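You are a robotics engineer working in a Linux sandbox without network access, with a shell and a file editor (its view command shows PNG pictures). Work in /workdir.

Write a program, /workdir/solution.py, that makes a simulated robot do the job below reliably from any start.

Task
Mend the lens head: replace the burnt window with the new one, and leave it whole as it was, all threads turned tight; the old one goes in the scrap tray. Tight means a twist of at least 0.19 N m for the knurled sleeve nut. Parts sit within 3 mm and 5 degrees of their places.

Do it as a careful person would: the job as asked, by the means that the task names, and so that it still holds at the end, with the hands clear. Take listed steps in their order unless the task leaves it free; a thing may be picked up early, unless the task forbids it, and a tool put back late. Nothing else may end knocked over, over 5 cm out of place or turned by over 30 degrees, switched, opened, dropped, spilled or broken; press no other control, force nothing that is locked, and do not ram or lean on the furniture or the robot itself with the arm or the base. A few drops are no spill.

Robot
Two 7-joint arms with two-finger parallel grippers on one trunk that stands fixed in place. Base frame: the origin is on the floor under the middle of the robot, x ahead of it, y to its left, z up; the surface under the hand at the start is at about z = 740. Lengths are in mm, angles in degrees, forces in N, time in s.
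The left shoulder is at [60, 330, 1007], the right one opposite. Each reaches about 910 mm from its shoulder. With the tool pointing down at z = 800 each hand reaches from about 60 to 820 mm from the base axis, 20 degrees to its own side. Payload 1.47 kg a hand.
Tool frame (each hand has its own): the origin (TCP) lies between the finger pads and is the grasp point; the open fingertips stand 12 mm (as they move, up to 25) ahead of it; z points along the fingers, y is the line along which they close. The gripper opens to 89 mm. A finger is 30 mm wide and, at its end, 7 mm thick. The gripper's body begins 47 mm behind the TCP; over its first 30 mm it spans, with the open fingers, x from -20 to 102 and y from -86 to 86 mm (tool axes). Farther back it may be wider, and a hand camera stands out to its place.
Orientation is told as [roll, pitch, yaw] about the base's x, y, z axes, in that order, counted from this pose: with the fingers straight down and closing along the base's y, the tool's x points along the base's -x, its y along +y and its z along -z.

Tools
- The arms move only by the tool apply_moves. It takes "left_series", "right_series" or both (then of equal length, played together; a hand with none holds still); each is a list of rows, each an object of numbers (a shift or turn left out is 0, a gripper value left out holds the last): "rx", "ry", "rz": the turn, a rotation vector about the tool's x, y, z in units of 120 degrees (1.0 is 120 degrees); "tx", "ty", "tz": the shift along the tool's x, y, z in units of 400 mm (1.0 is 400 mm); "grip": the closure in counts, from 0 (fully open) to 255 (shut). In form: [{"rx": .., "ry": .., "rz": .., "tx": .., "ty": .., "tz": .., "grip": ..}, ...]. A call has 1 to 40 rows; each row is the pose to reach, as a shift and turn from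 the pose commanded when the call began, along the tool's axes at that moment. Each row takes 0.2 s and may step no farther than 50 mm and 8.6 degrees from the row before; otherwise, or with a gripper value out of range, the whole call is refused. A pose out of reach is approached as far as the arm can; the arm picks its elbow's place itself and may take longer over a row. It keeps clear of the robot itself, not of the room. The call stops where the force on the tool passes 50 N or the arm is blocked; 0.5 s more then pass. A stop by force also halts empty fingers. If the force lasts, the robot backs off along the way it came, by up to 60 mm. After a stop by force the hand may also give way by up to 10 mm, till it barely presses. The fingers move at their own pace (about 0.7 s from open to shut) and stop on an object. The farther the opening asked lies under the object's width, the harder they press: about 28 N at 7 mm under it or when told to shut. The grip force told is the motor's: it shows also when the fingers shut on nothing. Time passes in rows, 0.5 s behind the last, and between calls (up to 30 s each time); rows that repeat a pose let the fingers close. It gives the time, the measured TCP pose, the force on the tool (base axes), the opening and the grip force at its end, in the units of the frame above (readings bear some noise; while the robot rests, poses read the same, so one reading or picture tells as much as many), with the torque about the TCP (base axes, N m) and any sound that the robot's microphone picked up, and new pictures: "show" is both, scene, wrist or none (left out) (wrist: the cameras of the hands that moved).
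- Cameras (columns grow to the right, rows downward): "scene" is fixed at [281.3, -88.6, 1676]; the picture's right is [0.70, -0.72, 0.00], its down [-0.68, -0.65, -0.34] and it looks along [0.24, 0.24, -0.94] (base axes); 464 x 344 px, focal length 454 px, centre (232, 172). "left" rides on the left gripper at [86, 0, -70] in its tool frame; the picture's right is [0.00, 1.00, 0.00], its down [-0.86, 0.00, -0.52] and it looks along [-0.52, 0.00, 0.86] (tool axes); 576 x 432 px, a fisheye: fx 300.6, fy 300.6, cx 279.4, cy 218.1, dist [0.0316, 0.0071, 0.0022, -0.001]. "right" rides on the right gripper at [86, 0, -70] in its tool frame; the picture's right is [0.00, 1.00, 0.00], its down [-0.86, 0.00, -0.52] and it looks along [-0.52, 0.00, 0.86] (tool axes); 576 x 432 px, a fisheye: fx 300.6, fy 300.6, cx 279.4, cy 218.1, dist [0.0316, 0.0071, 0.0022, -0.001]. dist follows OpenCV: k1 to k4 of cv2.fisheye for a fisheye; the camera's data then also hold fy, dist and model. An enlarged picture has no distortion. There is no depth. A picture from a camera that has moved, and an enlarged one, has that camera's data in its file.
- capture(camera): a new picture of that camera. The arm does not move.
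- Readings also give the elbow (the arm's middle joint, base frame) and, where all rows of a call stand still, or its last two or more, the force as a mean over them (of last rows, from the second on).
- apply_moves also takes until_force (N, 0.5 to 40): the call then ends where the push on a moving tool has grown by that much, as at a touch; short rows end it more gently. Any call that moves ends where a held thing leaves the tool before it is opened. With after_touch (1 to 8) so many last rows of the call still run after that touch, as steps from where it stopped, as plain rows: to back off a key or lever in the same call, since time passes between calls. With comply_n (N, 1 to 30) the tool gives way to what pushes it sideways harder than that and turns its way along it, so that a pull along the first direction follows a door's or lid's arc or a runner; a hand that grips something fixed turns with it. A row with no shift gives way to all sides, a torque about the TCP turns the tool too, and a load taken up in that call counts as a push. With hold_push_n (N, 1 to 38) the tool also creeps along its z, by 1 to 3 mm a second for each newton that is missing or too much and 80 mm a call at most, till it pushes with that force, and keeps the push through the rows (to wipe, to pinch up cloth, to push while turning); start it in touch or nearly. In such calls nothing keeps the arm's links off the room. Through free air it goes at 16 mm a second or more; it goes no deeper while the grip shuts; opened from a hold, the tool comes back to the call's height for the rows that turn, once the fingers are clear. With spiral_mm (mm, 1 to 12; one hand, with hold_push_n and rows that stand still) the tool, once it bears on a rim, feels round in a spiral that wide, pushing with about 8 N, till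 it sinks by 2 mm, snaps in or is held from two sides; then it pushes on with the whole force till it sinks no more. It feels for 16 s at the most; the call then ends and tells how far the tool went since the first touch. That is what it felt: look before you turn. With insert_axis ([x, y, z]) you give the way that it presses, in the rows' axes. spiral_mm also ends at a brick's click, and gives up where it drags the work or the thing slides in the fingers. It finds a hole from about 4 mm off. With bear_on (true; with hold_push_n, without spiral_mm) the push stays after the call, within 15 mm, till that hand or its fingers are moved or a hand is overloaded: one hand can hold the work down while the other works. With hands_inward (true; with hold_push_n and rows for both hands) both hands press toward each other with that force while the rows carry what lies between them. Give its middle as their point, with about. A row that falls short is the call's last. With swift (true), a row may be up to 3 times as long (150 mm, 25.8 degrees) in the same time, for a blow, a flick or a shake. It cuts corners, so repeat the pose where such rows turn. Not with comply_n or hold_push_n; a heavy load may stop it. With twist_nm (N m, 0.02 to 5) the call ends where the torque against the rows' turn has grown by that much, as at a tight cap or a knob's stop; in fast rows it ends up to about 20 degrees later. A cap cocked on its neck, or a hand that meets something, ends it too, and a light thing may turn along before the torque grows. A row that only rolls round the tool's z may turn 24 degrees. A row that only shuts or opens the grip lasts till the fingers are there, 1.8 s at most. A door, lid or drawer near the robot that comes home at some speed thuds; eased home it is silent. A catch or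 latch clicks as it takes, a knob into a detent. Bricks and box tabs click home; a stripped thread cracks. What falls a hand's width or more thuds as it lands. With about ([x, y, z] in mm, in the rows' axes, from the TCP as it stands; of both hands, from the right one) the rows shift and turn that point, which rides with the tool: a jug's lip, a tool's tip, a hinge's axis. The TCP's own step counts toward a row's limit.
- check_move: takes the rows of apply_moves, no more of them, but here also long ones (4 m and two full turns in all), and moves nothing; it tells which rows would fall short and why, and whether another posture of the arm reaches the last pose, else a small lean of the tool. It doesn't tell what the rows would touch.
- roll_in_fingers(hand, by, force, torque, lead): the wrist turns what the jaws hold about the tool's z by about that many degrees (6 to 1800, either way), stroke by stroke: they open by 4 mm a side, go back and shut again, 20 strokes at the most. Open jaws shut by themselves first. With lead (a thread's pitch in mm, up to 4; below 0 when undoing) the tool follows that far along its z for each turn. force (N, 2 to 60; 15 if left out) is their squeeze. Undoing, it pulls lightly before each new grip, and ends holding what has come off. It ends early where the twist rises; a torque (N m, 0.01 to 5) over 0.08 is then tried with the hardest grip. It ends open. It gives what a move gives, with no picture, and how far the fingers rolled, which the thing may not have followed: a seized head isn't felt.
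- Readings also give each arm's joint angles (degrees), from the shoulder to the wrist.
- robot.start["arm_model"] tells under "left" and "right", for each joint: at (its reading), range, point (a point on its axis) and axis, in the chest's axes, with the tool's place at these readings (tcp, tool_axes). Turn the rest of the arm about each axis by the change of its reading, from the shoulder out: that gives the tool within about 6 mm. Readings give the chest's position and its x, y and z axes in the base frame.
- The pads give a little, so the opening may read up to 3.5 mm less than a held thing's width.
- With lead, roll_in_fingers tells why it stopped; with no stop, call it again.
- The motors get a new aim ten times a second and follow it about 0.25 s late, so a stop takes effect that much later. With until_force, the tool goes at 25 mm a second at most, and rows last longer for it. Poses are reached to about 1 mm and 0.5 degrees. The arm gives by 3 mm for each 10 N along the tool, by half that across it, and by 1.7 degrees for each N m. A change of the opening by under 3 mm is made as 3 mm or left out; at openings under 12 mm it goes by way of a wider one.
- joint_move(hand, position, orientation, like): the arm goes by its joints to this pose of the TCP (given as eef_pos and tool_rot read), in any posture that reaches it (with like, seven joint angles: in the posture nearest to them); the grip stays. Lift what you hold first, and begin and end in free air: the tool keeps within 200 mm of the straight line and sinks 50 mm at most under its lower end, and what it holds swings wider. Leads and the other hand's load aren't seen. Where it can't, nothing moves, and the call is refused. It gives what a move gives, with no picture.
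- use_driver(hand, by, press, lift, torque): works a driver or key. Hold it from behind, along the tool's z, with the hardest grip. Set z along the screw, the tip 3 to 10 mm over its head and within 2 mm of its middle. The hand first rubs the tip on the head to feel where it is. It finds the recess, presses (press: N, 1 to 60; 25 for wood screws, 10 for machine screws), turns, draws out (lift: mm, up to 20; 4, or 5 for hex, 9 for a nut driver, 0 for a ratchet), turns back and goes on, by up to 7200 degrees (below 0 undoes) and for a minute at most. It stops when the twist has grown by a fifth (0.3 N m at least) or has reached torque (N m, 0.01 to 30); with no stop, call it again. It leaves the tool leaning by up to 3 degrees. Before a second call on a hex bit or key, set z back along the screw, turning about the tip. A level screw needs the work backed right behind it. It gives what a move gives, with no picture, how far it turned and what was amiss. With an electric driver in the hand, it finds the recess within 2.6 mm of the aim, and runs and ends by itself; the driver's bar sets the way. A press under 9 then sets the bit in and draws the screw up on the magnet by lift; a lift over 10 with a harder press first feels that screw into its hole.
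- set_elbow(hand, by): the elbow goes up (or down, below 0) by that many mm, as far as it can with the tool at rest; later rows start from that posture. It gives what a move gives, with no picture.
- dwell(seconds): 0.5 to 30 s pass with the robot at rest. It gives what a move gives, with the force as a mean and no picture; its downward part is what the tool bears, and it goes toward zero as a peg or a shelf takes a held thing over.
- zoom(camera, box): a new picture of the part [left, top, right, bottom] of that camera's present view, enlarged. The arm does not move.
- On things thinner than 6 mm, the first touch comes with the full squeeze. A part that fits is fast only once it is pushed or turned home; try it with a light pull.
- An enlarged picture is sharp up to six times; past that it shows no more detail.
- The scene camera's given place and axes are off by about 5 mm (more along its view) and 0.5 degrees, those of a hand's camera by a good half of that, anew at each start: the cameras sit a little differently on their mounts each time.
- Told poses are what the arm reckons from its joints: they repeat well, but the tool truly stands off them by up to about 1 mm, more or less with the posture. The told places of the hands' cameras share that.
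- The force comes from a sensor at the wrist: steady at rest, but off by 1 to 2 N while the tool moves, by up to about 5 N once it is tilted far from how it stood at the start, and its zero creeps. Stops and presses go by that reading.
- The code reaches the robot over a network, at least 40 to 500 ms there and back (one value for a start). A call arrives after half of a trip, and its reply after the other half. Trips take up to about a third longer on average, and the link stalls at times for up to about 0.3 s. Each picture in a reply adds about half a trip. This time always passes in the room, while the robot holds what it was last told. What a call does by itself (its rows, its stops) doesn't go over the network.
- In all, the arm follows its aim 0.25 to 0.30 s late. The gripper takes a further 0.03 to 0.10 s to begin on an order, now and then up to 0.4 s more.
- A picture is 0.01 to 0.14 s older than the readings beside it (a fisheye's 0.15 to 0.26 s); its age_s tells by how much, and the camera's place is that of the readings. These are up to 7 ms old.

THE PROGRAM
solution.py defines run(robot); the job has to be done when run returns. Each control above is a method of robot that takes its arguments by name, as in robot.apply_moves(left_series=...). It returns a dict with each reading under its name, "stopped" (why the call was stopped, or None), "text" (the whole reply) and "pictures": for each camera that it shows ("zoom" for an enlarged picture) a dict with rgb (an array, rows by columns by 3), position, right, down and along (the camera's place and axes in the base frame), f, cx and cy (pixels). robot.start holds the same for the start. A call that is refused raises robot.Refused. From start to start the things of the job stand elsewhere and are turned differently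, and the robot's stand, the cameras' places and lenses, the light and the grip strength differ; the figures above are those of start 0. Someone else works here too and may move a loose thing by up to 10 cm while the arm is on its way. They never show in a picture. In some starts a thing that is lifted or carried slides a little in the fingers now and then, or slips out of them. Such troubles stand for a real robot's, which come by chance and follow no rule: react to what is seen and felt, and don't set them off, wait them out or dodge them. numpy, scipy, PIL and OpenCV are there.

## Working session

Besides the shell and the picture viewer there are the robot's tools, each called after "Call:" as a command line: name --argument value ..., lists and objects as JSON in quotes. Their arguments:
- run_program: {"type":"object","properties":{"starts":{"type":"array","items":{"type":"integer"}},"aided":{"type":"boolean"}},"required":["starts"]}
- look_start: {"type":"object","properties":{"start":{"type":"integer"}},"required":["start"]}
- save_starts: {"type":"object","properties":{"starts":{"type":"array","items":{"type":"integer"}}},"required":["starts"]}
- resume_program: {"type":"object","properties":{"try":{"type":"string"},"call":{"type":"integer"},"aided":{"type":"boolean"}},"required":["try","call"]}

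Start 0 reads:
time_s: 0.0
left_eef_pos: [358.5, 158.1, 1105.6]
left_tool_rot: [0.0, -0.1, 0.0]
left_ft_force: [0.0, 0.0, 0.0]
left_ft_torque: [0.0, 0.0, 0.0]
left_finger_gap: 88.7
left_finger_force: 0.0
left_joint angles: [61.1, -28.2, -22.9, 118.4, -10.6, 87.9, -138.9]
left_elbow: [31.0, 424.0, 1288.1]
right_eef_pos: [425.5, -180.6, 1058.7]
right_tool_rot: [0.0, 0.1, -0.1]
right_ft_force: [0.0, 0.0, 0.0]
right_ft_torque: [0.0, 0.0, 0.0]
right_finger_gap: 88.7
right_finger_force: 0.0
right_joint angles: [83.1, -27.5, -48.7, 117.8, -20.4, 81.8, -139.1]
right_elbow: [87.0, -439.0, 1283.0]
chest position: [0.1, -0.1, 1006.9]
chest axes: [[1.0, 0.0004, 0.0], [-0.0004, 1.0, 0.0], [0.0, 0.0, 1.0]]
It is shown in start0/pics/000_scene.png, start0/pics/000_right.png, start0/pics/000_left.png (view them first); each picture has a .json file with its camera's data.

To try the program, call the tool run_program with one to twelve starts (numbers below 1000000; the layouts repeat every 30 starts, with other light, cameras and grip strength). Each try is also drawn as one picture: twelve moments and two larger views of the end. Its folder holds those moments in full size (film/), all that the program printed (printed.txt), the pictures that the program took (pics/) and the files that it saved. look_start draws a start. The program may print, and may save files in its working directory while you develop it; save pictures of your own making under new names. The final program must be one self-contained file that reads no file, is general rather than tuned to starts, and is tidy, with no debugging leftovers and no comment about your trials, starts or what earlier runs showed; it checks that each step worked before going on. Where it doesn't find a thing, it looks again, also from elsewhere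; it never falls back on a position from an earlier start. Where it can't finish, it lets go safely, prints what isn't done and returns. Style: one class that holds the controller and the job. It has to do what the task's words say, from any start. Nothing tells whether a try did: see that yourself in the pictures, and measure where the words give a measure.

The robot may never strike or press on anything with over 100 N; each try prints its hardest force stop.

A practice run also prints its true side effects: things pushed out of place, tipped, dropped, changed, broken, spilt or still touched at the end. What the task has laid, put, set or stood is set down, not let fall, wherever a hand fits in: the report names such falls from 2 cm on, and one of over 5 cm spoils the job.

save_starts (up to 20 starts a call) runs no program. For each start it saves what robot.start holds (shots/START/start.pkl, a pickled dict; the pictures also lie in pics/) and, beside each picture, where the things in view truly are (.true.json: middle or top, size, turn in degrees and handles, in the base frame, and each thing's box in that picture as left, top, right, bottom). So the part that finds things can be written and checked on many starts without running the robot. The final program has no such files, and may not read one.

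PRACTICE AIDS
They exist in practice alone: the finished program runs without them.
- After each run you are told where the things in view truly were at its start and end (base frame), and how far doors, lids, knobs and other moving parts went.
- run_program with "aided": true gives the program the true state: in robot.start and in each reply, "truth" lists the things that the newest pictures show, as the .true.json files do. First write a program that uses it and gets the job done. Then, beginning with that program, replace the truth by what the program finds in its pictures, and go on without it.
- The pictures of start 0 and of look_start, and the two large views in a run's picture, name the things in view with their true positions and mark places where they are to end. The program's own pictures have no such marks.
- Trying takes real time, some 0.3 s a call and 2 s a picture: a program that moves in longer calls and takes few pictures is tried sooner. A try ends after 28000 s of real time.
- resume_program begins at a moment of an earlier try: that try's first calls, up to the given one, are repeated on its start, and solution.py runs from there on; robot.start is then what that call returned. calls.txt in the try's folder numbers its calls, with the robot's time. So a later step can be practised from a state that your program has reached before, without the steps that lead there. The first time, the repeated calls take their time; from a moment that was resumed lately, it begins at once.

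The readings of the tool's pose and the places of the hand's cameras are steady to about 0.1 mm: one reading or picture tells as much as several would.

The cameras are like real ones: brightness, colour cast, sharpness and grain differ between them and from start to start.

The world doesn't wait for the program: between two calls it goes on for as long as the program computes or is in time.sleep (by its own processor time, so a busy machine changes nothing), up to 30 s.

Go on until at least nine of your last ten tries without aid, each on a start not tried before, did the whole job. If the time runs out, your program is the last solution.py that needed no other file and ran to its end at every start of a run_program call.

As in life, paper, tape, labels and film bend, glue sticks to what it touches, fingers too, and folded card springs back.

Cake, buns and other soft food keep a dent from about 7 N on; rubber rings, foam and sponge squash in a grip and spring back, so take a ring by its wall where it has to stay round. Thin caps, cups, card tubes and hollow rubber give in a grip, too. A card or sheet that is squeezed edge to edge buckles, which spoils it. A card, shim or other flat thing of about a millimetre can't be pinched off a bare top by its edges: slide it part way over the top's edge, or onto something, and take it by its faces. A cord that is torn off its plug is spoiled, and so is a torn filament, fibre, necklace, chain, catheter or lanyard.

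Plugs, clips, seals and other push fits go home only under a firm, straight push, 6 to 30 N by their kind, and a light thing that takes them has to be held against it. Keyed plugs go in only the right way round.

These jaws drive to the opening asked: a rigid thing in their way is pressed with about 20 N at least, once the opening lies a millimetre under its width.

```bash
cd /workdir; ls -laR . | head -50; cat start0/pics/*.json; nproc; free -g; python3 -c "import cv2, scipy, numpy; print(cv2.__version__, scipy.__version__, numpy.__version__)"
```

```text
.:
total 16
drwxr-xr-x  4 agent agent 4096 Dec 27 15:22 .
drwxr-xr-x 22 root  root  4096 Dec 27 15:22 ..
drwxr-xr-x  2 agent agent 4096 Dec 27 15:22 pics
drwxr-xr-x  3 agent agent 4096 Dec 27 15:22 start0

./pics:
total 8
drwxr-xr-x 2 agent agent 4096 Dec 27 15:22 .
drwxr-xr-x 4 agent agent 4096 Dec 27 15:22 ..

./start0:
total 12
drwxr-xr-x 3 agent agent 4096 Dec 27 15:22 .
drwxr-xr-x 4 agent agent 4096 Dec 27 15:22 ..
drwxr-xr-x 2 agent agent 4096 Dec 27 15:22 pics

./start0/pics:
total 952
drwxr-xr-x 2 agent agent   4096 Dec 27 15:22 .
drwxr-xr-x 3 agent agent   4096 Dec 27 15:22 ..
-rw-r--r-- 1 agent agent    270 Jan  1  1970 000_left.json
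-rw-r--r-- 1 agent agent 360575 Jan  1  1970 000_left.png
-rw-r--r-- 1 agent agent    268 Jan  1  1970 000_right.json
-rw-r--r-- 1 agent agent 323125 Jan  1  1970 000_right.png
-rw-r--r-- 1 agent agent    195 Jan  1  1970 000_scene.json
-rw-r--r-- 1 agent agent 264426 Jan  1  1970 000_scene.png
{"position": [271.8, 158.0, 1174.8], "right": [-0.0002, 1.0, -0.0006], "down": [0.8555, 0.0005, 0.5179], "along": [0.5179, -0.0004, -0.8555], "f": 300.6, "cx": 279.4, "cy": 218.1, "fy": 300.6, "dist": [0.0316, 0.0071, 0.0022, -0.001], "model": "fisheye", "age_s": 0.242}{"position": [338.6, -179.8, 1128.8], "right": [0.0013, 1.0, 0.0011], "down": [0.8571, -0.0018, 0.5152], "along": [0.5152, 0.0003, -0.8571], "f": 300.6, "cx": 279.4, "cy": 218.1, "fy": 300.6, "dist": [0.0316, 0.0071, 0.0022, -0.001], "model": "fisheye", "age_s": 0.18}{"position": [281.3, -88.6, 1676.0], "right": [0.6952, -0.7188, 0.0], "down": [-0.6765, -0.6542, -0.3383], "along": [0.2432, 0.2352, -0.941], "f": 453.8, "cx": 232.0, "cy": 172.0, "age_s": 0.072}2
               total        used        free      shared  buff/cache   available
Mem:               3           0           3           0           0           3
Swap:              0           0           0
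4.12.0 1.16.1 2.3.5
```

View /workdir/start0/pics/000_scene.png

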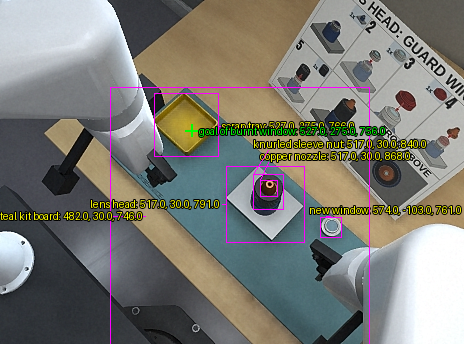

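View /workdir/start0/pics/000_right.png

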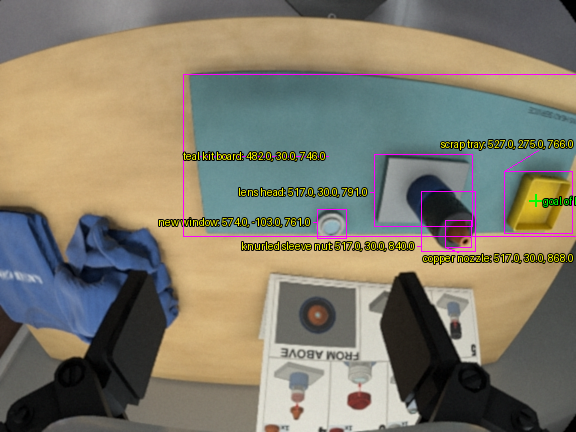

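View /workdir/start0/pics/000_left.png

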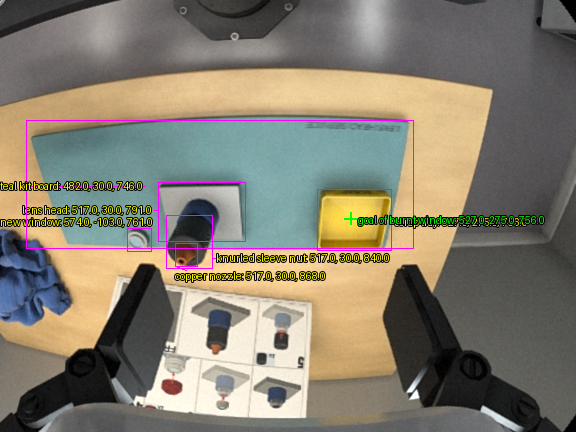

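Call:
save_starts --starts '[0,1,2,3,4,5,6,7,8,9]'

```text
shots/0: start.pkl, pics/000_scene.true.json, pics/000_right.true.json, pics/000_left.true.json
shots/1: start.pkl, pics/000_scene.true.json, pics/000_right.true.json, pics/000_left.true.json
shots/2: start.pkl, pics/000_scene.true.json, pics/000_right.true.json, pics/000_left.true.json
shots/3: start.pkl, pics/000_scene.true.json, pics/000_right.true.json, pics/000_left.true.json
shots/4: start.pkl, pics/000_scene.true.json, pics/000_right.true.json, pics/000_left.true.json
shots/5: start.pkl, pics/000_scene.true.json, pics/000_right.true.json, pics/000_left.true.json
shots/6: start.pkl, pics/000_scene.true.json, pics/000_right.true.json, pics/000_left.true.json
shots/7: start.pkl, pics/000_scene.true.json, pics/000_right.true.json, pics/000_left.true.json
shots/8: start.pkl, pics/000_scene.true.json, pics/000_right.true.json, pics/000_left.true.json
shots/9: start.pkl, pics/000_scene.true.json, pics/000_right.true.json, pics/000_left.true.json
```

Call:
look_start --start 1

```text
time_s: 0.0
left_eef_pos: [393.3, 243.6, 1042.9]
left_tool_rot: [0.1, -0.1, 0.1]
left_ft_force: [0.0, 0.0, 0.0]
left_ft_torque: [0.0, 0.0, 0.0]
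left_finger_gap: 88.8
left_finger_force: 0.0
left_joint angles: [80.8, -44.9, -46.9, 127.5, -31.2, 87.2, -134.5]
left_elbow: [69.1, 515.0, 1240.1]
right_eef_pos: [373.6, -118.0, 1105.4]
right_tool_rot: [0.1, -0.1, 0.1]
right_ft_force: [0.0, 0.0, 0.0]
right_ft_torque: [0.0, 0.0, 0.0]
right_finger_gap: 88.8
right_finger_force: 0.0
right_joint angles: [54.2, -19.9, -16.2, 113.3, -5.5, 85.8, -140.8]
right_elbow: [40.9, -380.8, 1299.8]
chest position: [-0.0, 0.1, 1007.0]
chest axes: [[1.0, 0.0004, 0.0], [-0.0004, 1.0, 0.0], [0.0, 0.0, 1.0]]
pictures: runs/002_start1/pics/000_scene.png, runs/002_start1/pics/000_right.png, runs/002_start1/pics/000_left.png
```

```bash
cd /workdir; cat shots/0/pics/000_scene.true.json; echo; python3 -c "
import pickle
d=pickle.load(open('shots/0/start.pkl','rb'))
for k,v in d.items():
    if k=='pictures':
        for c,p in v.items(): print(c,{a:(b if a!='rgb' else b.shape) for a,b in p.items()})
    else: print(k,repr(v))
"
python3 -c "
from PIL import Image
W=Image.new('RGB',(464*4,344*3))
for i in range(10):
    W.paste(Image.open(f'shots/{i}/pics/000_scene.png'),((i%4)*464,(i//4)*344))
W.save('pics/scenes.png')
"
```

```text
{"time_s": 0.0, "things": [{"name": "new window", "centre": [574.0, -103.0, 761.0], "size": [41.0, 41.0, 19.0], "yaw": -99.0, "tilt": 0, "foot_top_z": [752.0, 771.0], "box": [320, 217, 341, 237]}, {"name": "copper nozzle", "centre": [517.0, 30.0, 868.0], "size": [41.0, 41.0, 36.0], "yaw": -90.0, "tilt": 0, "foot_top_z": [850.0, 886.0], "box": [260, 180, 277, 196]}, {"name": "knurled sleeve nut", "centre": [517.0, 30.0, 840.0], "size": [54.0, 54.0, 51.0], "yaw": -90.0, "tilt": 0, "foot_top_z": [815.0, 866.0], "box": [253, 174, 283, 209]}, {"name": "scrap tray", "top": [527.0, 275.0, 756.0], "size": [96.0, 86.0], "yaw":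 -90.0}, {"name": "lens head", "centre": [517.0, 30.0, 791.0], "size": [130.0, 100.0, 79.0], "yaw": -90.0, "tilt": 0, "foot_top_z": [752.0, 831.0], "box": [226, 166, 304, 242]}, {"name": "teal kit board", "centre": [482.0, 30.0, 746.0], "size": [640.0, 235.0, 12.0], "yaw": -90.0, "tilt": 0, "foot_top_z": [740.0, 752.0], "box": [110, 87, 369, 344]}, {"name": "scrap tray", "centre": [527.0, 275.0, 766.0], "size": [110.0, 100.0, 28.0], "yaw": -90.0, "tilt": 0, "foot_top_z": [752.0, 780.0], "box": [154, 93, 218, 156]}]}
stopped None
text 'time_s: 0.0\nleft_eef_pos: [358.5, 158.1, 1105.6]\nleft_tool_rot: [0.0, -0.1, 0.0]\nleft_ft_force: [0.0, 0.0, 0.0]\nleft_ft_torque: [0.0, 0.0, 0.0]\nleft_finger_gap: 88.7\nleft_finger_force: 0.0\nleft_joint angles: [61.1, -28.2, -22.9, 118.4, -10.6, 87.9, -138.9]\nleft_elbow: [31.0, 424.0, 1288.1]\nright_eef_pos: [425.5, -180.6, 1058.7]\nright_tool_rot: [0.0, 0.1, -0.1]\nright_ft_force: [0.0, 0.0, 0.0]\nright_ft_torque: [0.0, 0.0, 0.0]\nright_finger_gap: 88.7\nright_finger_force: 0.0\nright_joint angles: [83.1, -27.5, -48.7, 117.8, -20.4, 81.8, -139.1]\nright_elbow: [87.0, -439.0, 1283.0]\nchest position: [0.1, -0.1, 1006.9]\nchest axes: [[1.0, 0.0004, 0.0], [-0.0004, 1.0, 0.0], [0.0, 0.0, 1.0]]'
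time_s 0.0
left_eef_pos [358.5, 158.1, 1105.6]
left_tool_rot [0.0, -0.1, 0.0]
left_ft_force [0.0, 0.0, 0.0]
left_ft_torque [0.0, 0.0, 0.0]
left_finger_gap 88.7
left_finger_force 0.0
left_joint angles [61.1, -28.2, -22.9, 118.4, -10.6, 87.9, -138.9]
left_elbow [31.0, 424.0, 1288.1]
right_eef_pos [425.5, -180.6, 1058.7]
right_tool_rot [0.0, 0.1, -0.1]
right_ft_force [0.0, 0.0, 0.0]
right_ft_torque [0.0, 0.0, 0.0]
right_finger_gap 88.7
right_finger_force 0.0
right_joint angles [83.1, -27.5, -48.7, 117.8, -20.4, 81.8, -139.1]
right_elbow [87.0, -439.0, 1283.0]
chest position [0.1, -0.1, 1006.9]
chest axes [[1.0, 0.0004, 0.0], [-0.0004, 1.0, 0.0], [0.0, 0.0, 1.0]]
scene {'position': array([ 281.3,  -88.6, 1676. ]), 'right': array([ 0.6952, -0.7188,  0.    ]), 'down': array([-0.6765, -0.6542, -0.3383]), 'along': array([ 0.2432,  0.2352, -0.941 ]), 'f': 453.8, 'cx': 232.0, 'cy': 172.0, 'age_s': 0.072, 'rgb': (344, 464, 3)}
right {'position': array([ 338.6, -179.8, 1128.8]), 'right': array([0.0013, 1.    , 0.0011]), 'down': array([ 0.8571, -0.0018,  0.5152]), 'along': array([ 5.152e-01,  3.000e-04, -8.571e-01]), 'f': 300.6, 'cx': 279.4, 'cy': 218.1, 'fy': 300.6, 'dist': array([ 0.0316,  0.0071,  0.0022, -0.001 ]), 'model': 'fisheye', 'age_s': 0.18, 'rgb': (432, 576, 3)}
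left {'position': array([ 271.8,  158. , 1174.8]), 'right': array([-2.e-04,  1.e+00, -6.e-04]), 'down': array([8.555e-01, 5.000e-04, 5.179e-01]), 'along': array([ 5.179e-01, -4.000e-04, -8.555e-01]), 'f': 300.6, 'cx': 279.4, 'cy': 218.1, 'fy': 300.6, 'dist': array([ 0.0316,  0.0071,  0.0022, -0.001 ]), 'model': 'fisheye', 'age_s': 0.242, 'rgb': (432, 576, 3)}
arm_model {'left': {'at': [61.12, -28.22, -22.89, 118.36, -10.62, 87.91, -138.91], 'range': [[-175.0, 175.0], [-116.0, 118.0], [-175.0, 175.0], [-3.0, 181.0], [-175.0, 175.0], [-95.0, 178.0], [-175.0, 175.0]], 'point': [[60.0, 330.0, 0.0], [60.0, 330.0, 0.0], [-6.9, 451.3, 258.2], [31.6, 423.9, 281.0], [300.9, 207.9, 345.1], [300.9, 207.9, 345.1], [358.3, 157.9, 248.2]], 'axis': [[0.0, 0.0, -1.0], [0.8756, 0.483, 0.0], [0.2284, -0.414, -0.8812], [0.6411, 0.7451, -0.1839], [-0.7532, 0.6569, 0.0353], [0.6573, 0.7537, 0.0003], [-0.0011, 0.0006, 1.0]], 'slides': [False, False, False, False, False, False, False], 'tcp': [358.5, 157.8, 98.4], 'tool_axes': [[-1.0, 0.0, -0.0011], [0.0, 1.0, -0.0006], [0.0011, -0.0006, -1.0]]}, 'right': {'at': [83.05, -27.55, -48.7, 117.78, -20.43, 81.83, -139.06], 'range': [[-175.0, 175.0], [-116.0, 118.0], [-175.0, 175.0], [-3.0, 181.0], [-175.0, 175.0], [-95.0, 178.0], [-175.0, 175.0]], 'point': [[60.0, -330.0, 0.0], [60.0, -330.0, 0.0], [43.6, -464.5, 259.8], [86.5, -438.8, 275.8], [368.5, -230.8, 298.6], [368.5, -230.8, 298.6], [425.8, -181.0, 201.5]], 'axis': [[0.0, 0.0, 1.0], [-0.9927, 0.121, 0.0], [-0.056, -0.4591, 0.8866], [-0.5746, 0.741, 0.3475], [0.7485, 0.6475, -0.1432], [-0.654, 0.7565, 0.0021], [-0.0022, 0.0008, -1.0]], 'slides': [False, False, False, False, False, False, False], 'tcp': [425.4, -180.9, 51.7], 'tool_axes': [[-1.0, 0.0016, 0.0022], [0.0016, 1.0, 0.0008], [-0.0022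, 0.0008, -1.0]]}}
```

View /workdir/pics/scenes.png

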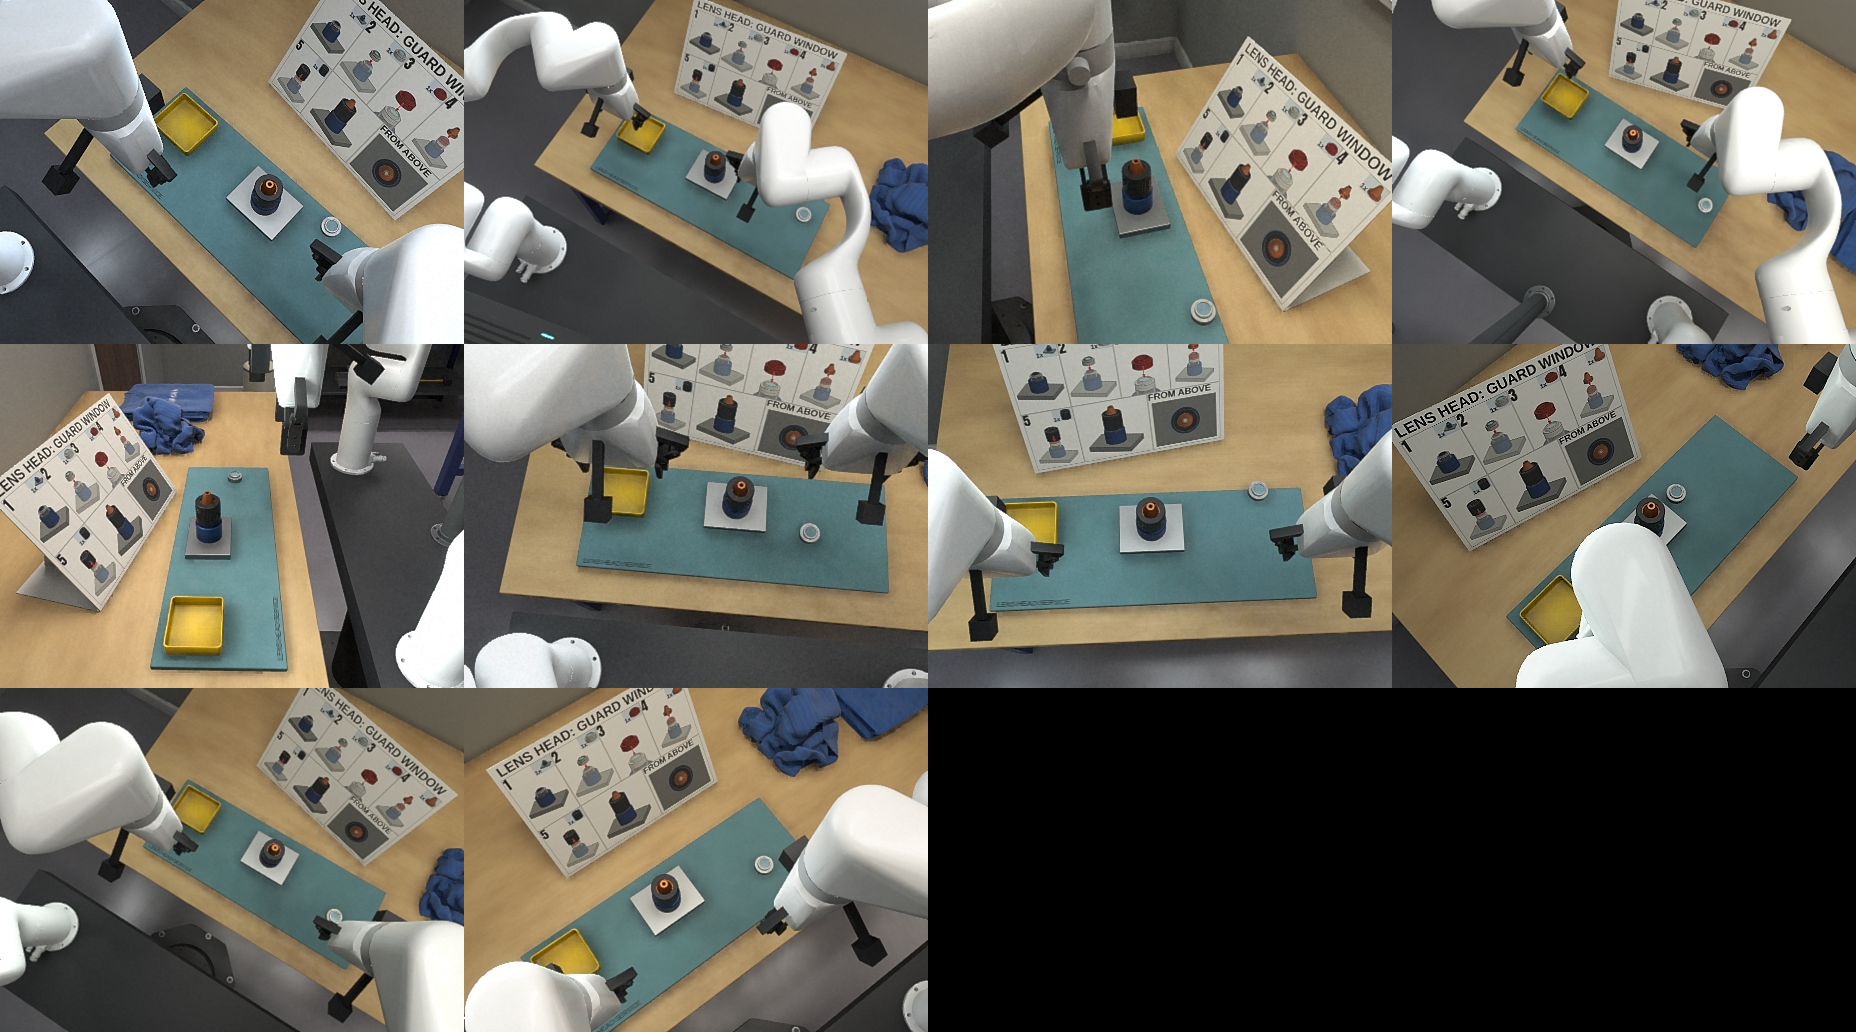

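```bash
cd /workdir; python3 -c "
import json
for i in range(10):
    seen={}
    for c in ['scene','left','right']:
        for t in json.load(open(f'shots/{i}/pics/000_{c}.true.json'))['things']:
            if 'centre' in t: seen[t['name']]=t
    print(i)
    for n,t in seen.items(): print('   ',n,t['centre'],t['size'],t['yaw'],t['foot_top_z'])
"
cat > solution.py <<'E'
from PIL import Image
def run(robot):
    for name,cam,box in [('sheet','scene',[20,0,270,190]),('s1','scene',[20,40,120,140]),('s2','scene',[100,10,200,110]),('s3','scene',[60,100,160,200]),('head','scene',[160,160,245,245]),('win','scene',[280,155,320,195])]:
        r=robot.zoom(camera=cam,box=box)
        p=r['pictures']['zoom']
        print(name,{k:(v if k!='rgb' else v.shape) for k,v in p.items()})
        Image.fromarray(p['rgb']).save(name+'.png')
    print(r)
E
```

```text
0
    new window [574.0, -103.0, 761.0] [41.0, 41.0, 19.0] -99.0 [752.0, 771.0]
    copper nozzle [517.0, 30.0, 868.0] [41.0, 41.0, 36.0] -90.0 [850.0, 886.0]
    knurled sleeve nut [517.0, 30.0, 840.0] [54.0, 54.0, 51.0] -90.0 [815.0, 866.0]
    lens head [517.0, 30.0, 791.0] [130.0, 100.0, 79.0] -90.0 [752.0, 831.0]
    teal kit board [482.0, 30.0, 746.0] [640.0, 235.0, 12.0] -90.0 [740.0, 752.0]
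    scrap tray [527.0, 275.0, 766.0] [110.0, 100.0, 28.0] -90.0 [752.0, 780.0]
1
    new window [482.0, -236.0, 761.0] [41.0, 41.0, 19.0] 150.0 [752.0, 771.0]
    copper nozzle [467.0, 30.0, 868.0] [41.0, 41.0, 36.0] -90.0 [850.0, 886.0]
    knurled sleeve nut [467.0, 30.0, 840.0] [54.0, 54.0, 51.0] -90.0 [815.0, 866.0]
    scrap tray [477.0, 275.0, 766.0] [110.0, 100.0, 28.0] -90.0 [752.0, 780.0]
    lens head [467.0, 30.0, 791.0] [130.0, 100.0, 79.0] -90.0 [752.0, 831.0]
    teal kit board [432.0, 30.0, 746.0] [640.0, 235.0, 12.0] -90.0 [740.0, 752.0]
2
    new window [523.0, -318.0, 761.0] [41.0, 41.0, 19.0] 60.0 [752.0, 771.0]
    copper nozzle [467.0, -70.0, 868.0] [41.0, 41.0, 36.0] -90.0 [850.0, 886.0]
    knurled sleeve nut [467.0, -70.0, 840.0] [54.0, 54.0, 51.0] -90.0 [815.0, 866.0]
    lens head [467.0, -70.0, 791.0] [130.0, 100.0, 79.0] -90.0 [752.0, 831.0]
    scrap tray [477.0, 175.0, 766.0] [110.0, 100.0, 28.0] -90.0 [752.0, 780.0]
    teal kit board [432.0, -70.0, 746.0] [640.0, 235.0, 12.0] -90.0 [740.0, 752.0]
    lens head leaflet [715.0, -119.0, 873.0] [420.0, 193.0, 265.0] -80.0 [740.0, 1005.0]
3
    new window [382.0, -245.0, 761.0] [41.0, 41.0, 19.0] 125.0 [752.0, 771.0]
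    copper nozzle [417.0, 30.0, 868.0] [41.0, 41.0, 36.0] -90.0 [850.0, 886.0]
    knurled sleeve nut [417.0, 30.0, 840.0] [54.0, 54.0, 51.0] -90.0 [815.0, 866.0]
    lens head [417.0, 30.0, 791.0] [130.0, 100.0, 79.0] -90.0 [752.0, 831.0]
    teal kit board [382.0, 30.0, 746.0] [640.0, 235.0, 12.0] -90.0 [740.0, 752.0]
    scrap tray [427.0, 275.0, 766.0] [110.0, 100.0, 28.0] -90.0 [752.0, 780.0]
    lens head leaflet [713.0, 37.0, 873.0] [420.0, 193.0, 265.0] -73.0 [740.0, 1005.0]Traceback (most recent call last):
  File "<string>", line 9, in <module>
    for n,t in seen.items(): print('   ',n,t['centre'],t['size'],t['yaw'],t['foot_top_z'])
                                                       ~^^^^^^^^
KeyError: 'size'
```

Call:
run_program --starts '[9]' --aided true

```text
start 9: the program ran to its end; ended at 2 s after 6 calls; force stops 0; side effects: none; picture: runs/003_start9/film.png
truly, at the start (base frame, mm): new window middle [508.0, -240.0, 761.0], turned -125.0 degrees; copper nozzle middle [567.0, -20.0, 868.0], turned -90.0 degrees; knurled sleeve nut middle [567.0, -20.0, 840.0], turned -90.0 degrees; scrap tray top [577.0, 225.0, 756.0], turned -90.0 degrees; scrap tray middle [577.0, 225.0, 766.0], turned -90.0 degrees; lens head middle [567.0, -20.0, 791.0], turned -90.0 degrees; teal kit board middle [532.0, -20.0, 746.0], turned -90.0 degrees
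truly, at the end (base frame, mm): new window middle [508.0, -240.0, 761.0], turned -125.0 degrees; copper nozzle middle [567.0, -20.0, 868.0], turned -90.0 degrees; knurled sleeve nut middle [567.0, -20.0, 840.0], turned -90.0 degrees; scrap tray top [577.0, 225.0, 756.0], turned -90.0 degrees; scrap tray middle [577.0, 225.0, 766.0], turned -90.0 degrees; lens head middle [567.0, -20.0, 791.0], turned -90.0 degrees; teal kit board middle [532.0, -20.0, 746.0], turned -90.0 degrees
.2593, -0.1859, -0.9477]), 'f': 3981.5, 'cx': -352.8, 'cy': 146.2, 'age_s': 0.045, 'rgb': (344, 464, 3)}
{'stopped': None, 'text': '8.60 times; it has an f, cx and cy of its own', '8.60 times; it has an f, cx and cy of its own': '', 'truth': [{'name': 'new window', 'centre': [508.0, -240.0, 761.0], 'size': [41.0, 41.0, 19.0], 'yaw': -125.0, 'tilt': 0, 'foot_top_z': [752.0, 771.0]}, {'name': 'copper nozzle', 'centre': [567.0, -20.0, 868.0], 'size': [41.0, 41.0, 36.0], 'yaw': -90.0, 'tilt': 0, 'foot_top_z': [850.0, 886.0]}, {'name': 'knurled sleeve nut', 'centre': [567.0, -20.0, 840.0], 'size': [54.0, 54.0, 51.0], 'yaw': -90.0, 'tilt': 0, 'foot_top_z': [815.0, 866.0]}, {'name': 'scrap tray', 'top': [577.0, 225.0, 756.0], 'size': [96.0, 86.0], 'yaw': -90.0}, {'name': 'scrap tray', 'centre': [577.0, 225.0, 766.0], 'size': [110.0, 100.0, 28.0], 'yaw': -90.0, 'tilt': 0, 'foot_top_z': [752.0, 780.0]}, {'name': 'lens head', 'centre': [567.0, -20.0, 791.0], 'size': [130.0, 100.0, 79.0], 'yaw': -90.0, 'tilt': 0, 'foot_top_z': [752.0, 831.0]}, {'name': 'teal kit board', 'centre': [532.0, -20.0, 746.0], 'size': [640.0, 235.0, 12.0], 'yaw': -90.0, 'tilt': 0, 'foot_top_z': [740.0, 752.0]}], 'pictures': {'zoom': {'position': array([ 330.5,   76.6, 1734.8]), 'right': array([-0.5826, -0.8127,  0.    ]), 'down':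 array([-0.7702,  0.5522, -0.3191]), 'along': array([ 0.2593, -0.1859, -0.9477]), 'f': 3981.5, 'cx': -352.8, 'cy': 146.2, 'age_s': 0.045, 'rgb': array([[[ 96, 129, 126],
        [ 96, 130, 127],
        [ 96, 130, 126],
        ...,
        [ 96, 126, 124],
        [ 96, 126, 125],
        [ 99, 129, 127]],

       [[ 95, 129, 126],
        [ 97, 132, 128],
        [ 96, 130, 126],
        ...,
        [ 97, 127, 125],
        [ 97, 127, 124],
        [ 97, 128, 125]],

       [[ 96, 129, 128],
        [ 98, 131, 128],
        [ 97, 130, 128],
        ...,
        [ 97, 128, 125],
        [ 96, 127, 124],
        [ 96, 127, 124]],

       ...,

       [[ 94, 126, 123],
        [ 96, 128, 125],
        [ 98, 129, 126],
        ...,
        [242, 246, 245],
        [244, 247, 246],
        [242, 246, 245]],

       [[ 95, 125, 122],
        [ 95, 126, 123],
        [ 98, 129, 126],
        ...,
        [242, 246, 245],
        [243, 246, 245],
        [242, 245, 244]],

       [[ 95, 126, 123],
        [ 94, 125, 122],
        [ 95, 126, 123],
        ...,
        [241, 244, 244],
        [243, 246, 245],
        [243, 246, 246]]], shape=(344, 464, 3), dtype=uint8)}}}
```

```bash
cd /workdir; ls -R runs/003_start9; python3 -c "
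from PIL import Image
W=Image.new('RGB',(464*3,344*2))
for i,n in enumerate(['sheet','s1','s2','s3','head','win']):
    W.paste(Image.open(f'runs/003_start9/{n}.png'),((i%3)*464,(i//3)*344))
W.save('pics/a.png')
"; python3 -c "
import json
for i in range(4,10):
    seen={}
    for c in ['scene','left','right']:
        for t in json.load(open(f'shots/{i}/pics/000_{c}.true.json'))['things']:
            if 'centre' in t: seen[t['name']]=t
    print(i)
    for n,t in seen.items(): print('   ',n,t['centre'],t.get('size'),t.get('yaw'),t.get('foot_top_z'))
"
```

```text
runs/003_start9:
calls.txt
film
film.png
head.png
pics
printed.txt
s1.png
s2.png
s3.png
sheet.png
solution.py
win.png

runs/003_start9/film:
00_0s.png
01_0s.png
02_0s.png
03_0s.png
04_0s.png
05_0s.png
06_2s.png
07_2s.png
08_2s.png
09_2s.png
10_2s.png
11_2s.png

runs/003_start9/pics:
000_left.json
000_left.png
000_right.json
000_right.png
000_scene.json
000_scene.png
001_zoom.json
001_zoom.png
002_zoom.json
002_zoom.png
003_zoom.json
003_zoom.png
004_zoom.json
004_zoom.png
005_zoom.json
005_zoom.png
006_zoom.json
006_zoom.png
4
    new window [412.0, -224.0, 761.0] [41.0, 41.0, 19.0] 103.0 [752.0, 771.0]
    copper nozzle [467.0, 30.0, 868.0] [41.0, 41.0, 36.0] -90.0 [850.0, 886.0]
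    knurled sleeve nut [467.0, 30.0, 840.0] [54.0, 54.0, 51.0] -90.0 [815.0, 866.0]
    lens head [467.0, 30.0, 791.0] [130.0, 100.0, 79.0] -90.0 [752.0, 831.0]
    teal kit board [432.0, 30.0, 746.0] [640.0, 235.0, 12.0] -90.0 [740.0, 752.0]
    scrap tray [477.0, 275.0, 766.0] [110.0, 100.0, 28.0] -90.0 [752.0, 780.0]
5
    new window [373.0, -126.0, 761.0] [41.0, 41.0, 19.0] -142.0 [752.0, 771.0]
    copper nozzle [417.0, 30.0, 868.0] [41.0, 41.0, 36.0] -90.0 [850.0, 886.0]
    knurled sleeve nut [417.0, 30.0, 840.0] [54.0, 54.0, 51.0] -90.0 [815.0, 866.0]
    lens head [417.0, 30.0, 791.0] [130.0, 100.0, 79.0] -90.0 [752.0, 831.0]
    teal kit board [382.0, 30.0, 746.0] [640.0, 235.0, 12.0] -90.0 [740.0, 752.0]
    scrap tray [427.0, 275.0, 766.0] [110.0, 100.0, 28.0] -90.0 [752.0, 780.0]
    lens head leaflet [654.0, 32.0, 873.0] [420.0, 193.0, 265.0] -100.0 [740.0, 1005.0]
6
    new window [641.0, -246.0, 761.0] [41.0, 41.0, 19.0] 45.0 [752.0, 771.0]
    copper nozzle [567.0, -20.0, 868.0] [41.0, 41.0, 36.0] -90.0 [850.0, 886.0]
    knurled sleeve nut [567.0, -20.0, 840.0] [54.0, 54.0, 51.0] -90.0 [815.0, 866.0]
    scrap tray [577.0, 225.0, 766.0] [110.0, 100.0, 28.0] -90.0 [752.0, 780.0]
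    lens head [567.0, -20.0, 791.0] [130.0, 100.0, 79.0] -90.0 [752.0, 831.0]
    teal kit board [532.0, -20.0, 746.0] [640.0, 235.0, 12.0] -90.0 [740.0, 752.0]
7
    new window [530.0, -222.0, 761.0] [41.0, 41.0, 19.0] -99.0 [752.0, 771.0]
    copper nozzle [517.0, -120.0, 868.0] [41.0, 41.0, 36.0] -90.0 [850.0, 886.0]
    knurled sleeve nut [517.0, -120.0, 840.0] [54.0, 54.0, 51.0] -90.0 [815.0, 866.0]
    scrap tray [527.0, 125.0, 766.0] [110.0, 100.0, 28.0] -90.0 [752.0, 780.0]
    lens head [517.0, -120.0, 791.0] [130.0, 100.0, 79.0] -90.0 [752.0, 831.0]
    teal kit board [482.0, -120.0, 746.0] [640.0, 235.0, 12.0] -90.0 [740.0, 752.0]
8
    new window [468.0, -295.0, 761.0] [41.0, 41.0, 19.0] 48.0 [752.0, 771.0]
    copper nozzle [517.0, -70.0, 868.0] [41.0, 41.0, 36.0] -90.0 [850.0, 886.0]
    knurled sleeve nut [517.0, -70.0, 840.0] [54.0, 54.0, 51.0] -90.0 [815.0, 866.0]
    scrap tray [527.0, 175.0, 766.0] [110.0, 100.0, 28.0] -90.0 [752.0, 780.0]
    lens head [517.0, -70.0, 791.0] [130.0, 100.0, 79.0] -90.0 [752.0, 831.0]
    teal kit board [482.0, -70.0, 746.0] [640.0, 235.0, 12.0] -90.0 [740.0, 752.0]
9
    new window [508.0, -240.0, 761.0] [41.0, 41.0, 19.0] -125.0 [752.0, 771.0]
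    copper nozzle [567.0, -20.0, 868.0] [41.0, 41.0, 36.0] -90.0 [850.0, 886.0]
    knurled sleeve nut [567.0, -20.0, 840.0] [54.0, 54.0, 51.0] -90.0 [815.0, 866.0]
    scrap tray [577.0, 225.0, 766.0] [110.0, 100.0, 28.0] -90.0 [752.0, 780.0]
    lens head [567.0, -20.0, 791.0] [130.0, 100.0, 79.0] -90.0 [752.0, 831.0]
    teal kit board [532.0, -20.0, 746.0] [640.0, 235.0, 12.0] -90.0 [740.0, 752.0]
```

View /workdir/pics/a.png

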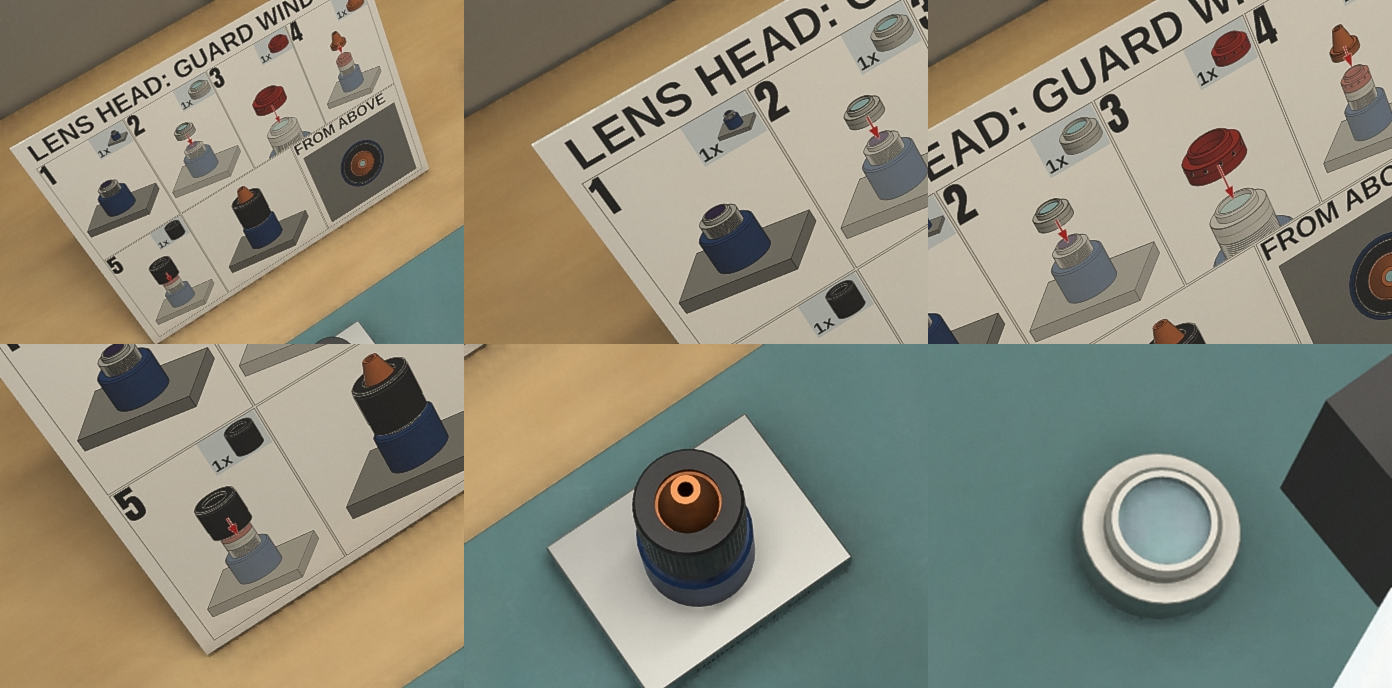

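```bash
mkdir -p /workdir/dev; cd /workdir; cat > dev/base.py <<'E'
import numpy as np, cv2, pickle
from PIL import Image
from scipy.spatial.transform import Rotation as Rot
np.set_printoptions(precision=2, suppress=True, linewidth=200)
R0=np.diag([-1.,1,-1])
def rpy(a): return Rot.from_euler('xyz',a,degrees=True).as_matrix()@R0
class X:
    def __init__(s,robot):
        s.robot=robot; s.st={}; s.truth={}; s.up(robot.start); s.n=0
    def up(s,r):
        for k,v in r.items():
            if k not in('pictures','truth'): s.st[k]=v
        for t in r.get('truth',[]) or []:
            if 'centre' in t: s.truth[t['name']]=t
        return r
    def pose(s,h): return np.array(s.st[h+'_eef_pos'],float), rpy(s.st[h+'_tool_rot'])
    def rows(s,h,p,ori=None,step=40,astep=8,grip=None):
        p0,R=s.pose(h)
        R1=R if ori is None else rpy(ori)
        d=R.T@(np.array(p,float)-p0); rv=Rot.from_matrix(R.T@R1).as_rotvec(degrees=True)
        n=max(1,int(np.ceil(np.linalg.norm(d)/step)),int(np.ceil(np.linalg.norm(rv)/astep)))
        rows=[]
        for i in range(1,n+1):
            a=d*i/n/400; b=rv*i/n/120
            row=dict(tx=a[0],ty=a[1],tz=a[2],rx=b[0],ry=b[1],rz=b[2])
            row={k:float(v) for k,v in row.items()}
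            if grip is not None: row['grip']=grip
            rows.append(row)
        return rows
    def go(s,h,p,ori=None,step=40,grip=None,hold=0,**kw):
        rows=s.rows(h,p,ori,step,grip=grip); rows+= [rows[-1]]*hold
        r=s.up(s.robot.apply_moves(**{h+'_series':rows},**kw)); s.say(h,r,'go %s'%np.array(p)); return r
    def grip(s,h,g):
        r=s.up(s.robot.apply_moves(**{h+'_series':[dict(grip=g)]})); s.say(h,r,'grip %s'%g); return r
    def say(s,h,r,tag=''):
        st=s.st
        print(tag,'->',h,st[h+'_eef_pos'],st[h+'_tool_rot'],'F',st[h+'_ft_force'],'T',st[h+'_ft_torque'],'gap',st[h+'_finger_gap'],st[h+'_finger_force'],'t',st['time_s'],'stop',r.get('stopped'))
        ex=[l for l in r['text'].split('\n') if not l.startswith(('time_s','left_','right_','chest'))]
        if ex: print('     ',ex)
    def save(s,name,p):
        Image.fromarray(p['rgb']).save(name+'.png'); pickle.dump((p,dict(s.st),dict(s.truth)),open(name+'.pkl','wb'))
    def cap(s,cam,name):
        r=s.up(s.robot.capture(camera=cam)); p=r['pictures'][cam]; s.save(name,p); s.last=p; return p
    def zoom(s,cam,box,name):
        r=s.up(s.robot.zoom(camera=cam,box=[int(b) for b in box])); p=r['pictures']['zoom']; s.save(name,p); return p
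    def zoom_at(s,cam,pic,P,w,name):
        u,v=project(pic,P)
        return s.zoom(cam,[u-w/2,v-w*3/8,u+w/2,v+w*3/8],name)
    def tr(s,*names):
        for n,t in s.truth.items():
            if not names or any(a in n for a in names): print('   TRUTH',{k:v for k,v in t.items() if k!='box'})
def project(pic,P):
    d=np.asarray(P,float)-pic['position']
    x,y,z=d@pic['right'],d@pic['down'],d@pic['along']
    if pic.get('model')=='fisheye':
        r=np.hypot(x,y); th=np.arctan2(r,z); k=pic['dist']
        td=th*(1+k[0]*th**2+k[1]*th**4+k[2]*th**6+k[3]*th**8); sc=td/np.maximum(r,1e-9)
        return np.stack([pic['cx']+pic['f']*x*sc,pic['cy']+pic['fy']*y*sc],-1)
    return np.stack([pic['cx']+pic['f']*x/z,pic['cy']+pic.get('fy',pic['f'])*y/z],-1)
E
cat > dev/mont.py <<'E'
import sys
from PIL import Image, ImageDraw
out=sys.argv[1]; cols=int(sys.argv[2]); fs=sys.argv[3:]
ims=[Image.open(f).convert('RGB') for f in fs]
w=max(i.width for i in ims); h=max(i.height for i in ims)
W=Image.new('RGB',(w*cols,h*((len(ims)+cols-1)//cols)))
for k,(i,f) in enumerate(zip(ims,fs)):
    ImageDraw.Draw(i).text((3,3),f.split('/')[-1],fill=(255,0,255))
    W.paste(i,((k%cols)*w,(k//cols)*h))
W.save(out)
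E
cat dev/base.py > solution.py; cat >> solution.py <<'E'
def run(robot):
    x=X(robot); x.tr()
    H=np.array(x.truth['lens head']['centre']); W=np.array(x.truth['new window']['centre'])
    h='right'
    x.go('left',[350,330,1050],[0,0,0])
    x.go(h,[H[0],H[1],1000],[0,0,0])
    p=x.cap(h,'a')
    x.zoom_at(h,p,[H[0],H[1],840],200,'a_z')
    x.go(h,[H[0],H[1],920],[0,0,0])
    p=x.cap(h,'b')
    x.zoom_at(h,p,[H[0],H[1],840],240,'b_z')
    x.go(h,[H[0],H[1]-30,1050],[0,-35,0])
    p=x.cap(h,'c')
    x.go(h,[H[0]-100,H[1],1000],[0,0,0])
    x.go(h,[H[0]-130,H[1],860],[0,-20,0])
    p=x.cap(h,'d')
    x.zoom_at(h,p,[H[0],H[1],820],240,'d_z')
    x.go(h,[H[0]-130,W[1],900],[0,0,0])
    x.go(h,[W[0],W[1],830],[0,0,0])
    p=x.cap(h,'e')
    x.zoom_at(h,p,W,130,'e_z')
    x.tr()
E
```

```text
(no output)
```

Call:
run_program --starts '[1]' --aided true

```text
start 1: the program ran to its end; ended at 16 s after 17 calls; force stops 0; side effects: none; picture: runs/004_start1/film.png
truly, at the start (base frame, mm): new window middle [482.0, -236.0, 761.0], turned 150.0 degrees; copper nozzle middle [467.0, 30.0, 868.0], turned -90.0 degrees; knurled sleeve nut middle [467.0, 30.0, 840.0], turned -90.0 degrees; scrap tray top [477.0, 275.0, 756.0], turned -90.0 degrees; scrap tray middle [477.0, 275.0, 766.0], turned -90.0 degrees; lens head middle [467.0, 30.0, 791.0], turned -90.0 degrees; teal kit board middle [432.0, 30.0, 746.0], turned -90.0 degrees
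truly, at the end (base frame, mm): new window middle [482.0, -236.0, 761.0], turned 150.0 degrees; copper nozzle middle [467.0, 30.0, 868.0], turned -90.0 degrees; knurled sleeve nut middle [467.0, 30.0, 840.0], turned -90.0 degrees; scrap tray top [477.0, 275.0, 756.0], turned -90.0 degrees; lens head middle [467.0, 30.0, 791.0], turned -90.0 degrees; teal kit board middle [432.0, 30.0, 746.0], turned -90.0 degrees; blue t-shirt middle [643.0, -471.0, 786.0], its own corners (two of the hem, then the upper outer ends) [[686.0, -373.0, 742.0], [668.0, -405.0, 741.0], [604.0, -374.0, 771.0], [618.0, -375.0, 744.0]], the middle of its top edge [622.0, -529.0, 819.0], 12% lying open; scrap tray middle [477.0, 275.0, 766.0], turned -90.0 degrees; lens head leaflet middle [756.0, 63.0, 873.0], turned -86.0 degrees
      ["right joints allow a turn about the tool's z of: [290.0, -60.0]"]
go [ 367.   30. 1000.] -> right [367.5, 29.9, 1000.4] [-0.1, 0.0, 0.1] F [0.0, 0.2, 0.5] T [-0.03, 0.01, 0.02] gap 88.8 0.0 t 8.7 stop None
      ["right joints allow a turn about the tool's z of: [300.0, -40.0]"]
go [337.  30. 860.] -> right [336.9, 30.4, 860.2] [0.2, -19.9, -0.3] F [-0.5, 0.2, -0.6] T [-0.04, -0.09, -0.01] gap 88.8 0.0 t 10.2 stop None
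      ["right joints allow a turn about the tool's z of: [270.0, -70.0]"]
go [ 337. -236.  900.] -> right [338.6, -236.2, 899.9] [0.1, -0.1, 0.3] F [0.0, 0.2, -0.1] T [-0.03, -0.01, 0.01] gap 88.8 0.0 t 13.4 stop None
      ["right joints allow a turn about the tool's z of: [360.0, -70.0]"]
go [ 482. -236.  830.] -> right [481.1, -236.4, 830.4] [-0.4, -0.1, -0.2] F [0.0, 0.0, 0.1] T [0.0, 0.0, 0.0] gap 88.8 0.0 t 15.6 stop None
      ["right joints allow a turn about the tool's z of: [360.0, 0.0]"]
   TRUTH {'name': 'new window', 'centre': [482.0, -236.0, 761.0], 'size': [41.0, 41.0, 19.0], 'yaw': 150.0, 'tilt': 0, 'foot_top_z': [752.0, 771.0]}
   TRUTH {'name': 'copper nozzle', 'centre': [467.0, 30.0, 868.0], 'size': [41.0, 41.0, 36.0], 'yaw': -90.0, 'tilt': 0, 'foot_top_z': [850.0, 886.0]}
   TRUTH {'name': 'knurled sleeve nut', 'centre': [467.0, 30.0, 840.0], 'size': [54.0, 54.0, 51.0], 'yaw': -90.0, 'tilt': 0, 'foot_top_z': [815.0, 866.0]}
   TRUTH {'name': 'scrap tray', 'centre': [477.0, 275.0, 766.0], 'size': [110.0, 100.0, 28.0], 'yaw': -90.0, 'tilt': 0, 'foot_top_z': [752.0, 780.0]}
   TRUTH {'name': 'lens head', 'centre': [467.0, 30.0, 791.0], 'size': [130.0, 100.0, 79.0], 'yaw': -90.0, 'tilt': 0, 'foot_top_z': [752.0, 831.0]}
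   TRUTH {'name': 'teal kit board', 'centre': [432.0, 30.0, 746.0], 'size': [640.0, 235.0, 12.0], 'yaw': -90.0, 'tilt': 0, 'foot_top_z': [740.0, 752.0]}
   TRUTH {'name': 'lens head leaflet', 'centre': [756.0, 63.0, 873.0], 'size': [420.0, 193.0, 265.0], 'yaw': -86.0, 'tilt': 0, 'foot_top_z': [740.0, 1005.0]}
   TRUTH {'name': 'air ring', 'centre': [467.0, 30.0, 847.0], 'size': [41.0, 41.0, 18.0], 'yaw': -90.0, 'tilt': 0, 'foot_top_z': [838.0, 856.0]}
   TRUTH {'name': 'blue t-shirt', 'centre': [643.0, -471.0, 786.0], 'corners': [[526.0, -517.0, 750.0], [729.0, -559.0, 808.0], [745.0, -376.0, 755.0], [549.0, -391.0, 745.0]], 'top_z': 881.0, 'own_corners': [[686.0, -373.0, 742.0], [668.0, -405.0, 741.0], [604.0, -374.0, 771.0], [618.0, -375.0, 744.0]], 'lies_open': 0.12, 'neck': [622.0, -529.0, 819.0]}
```

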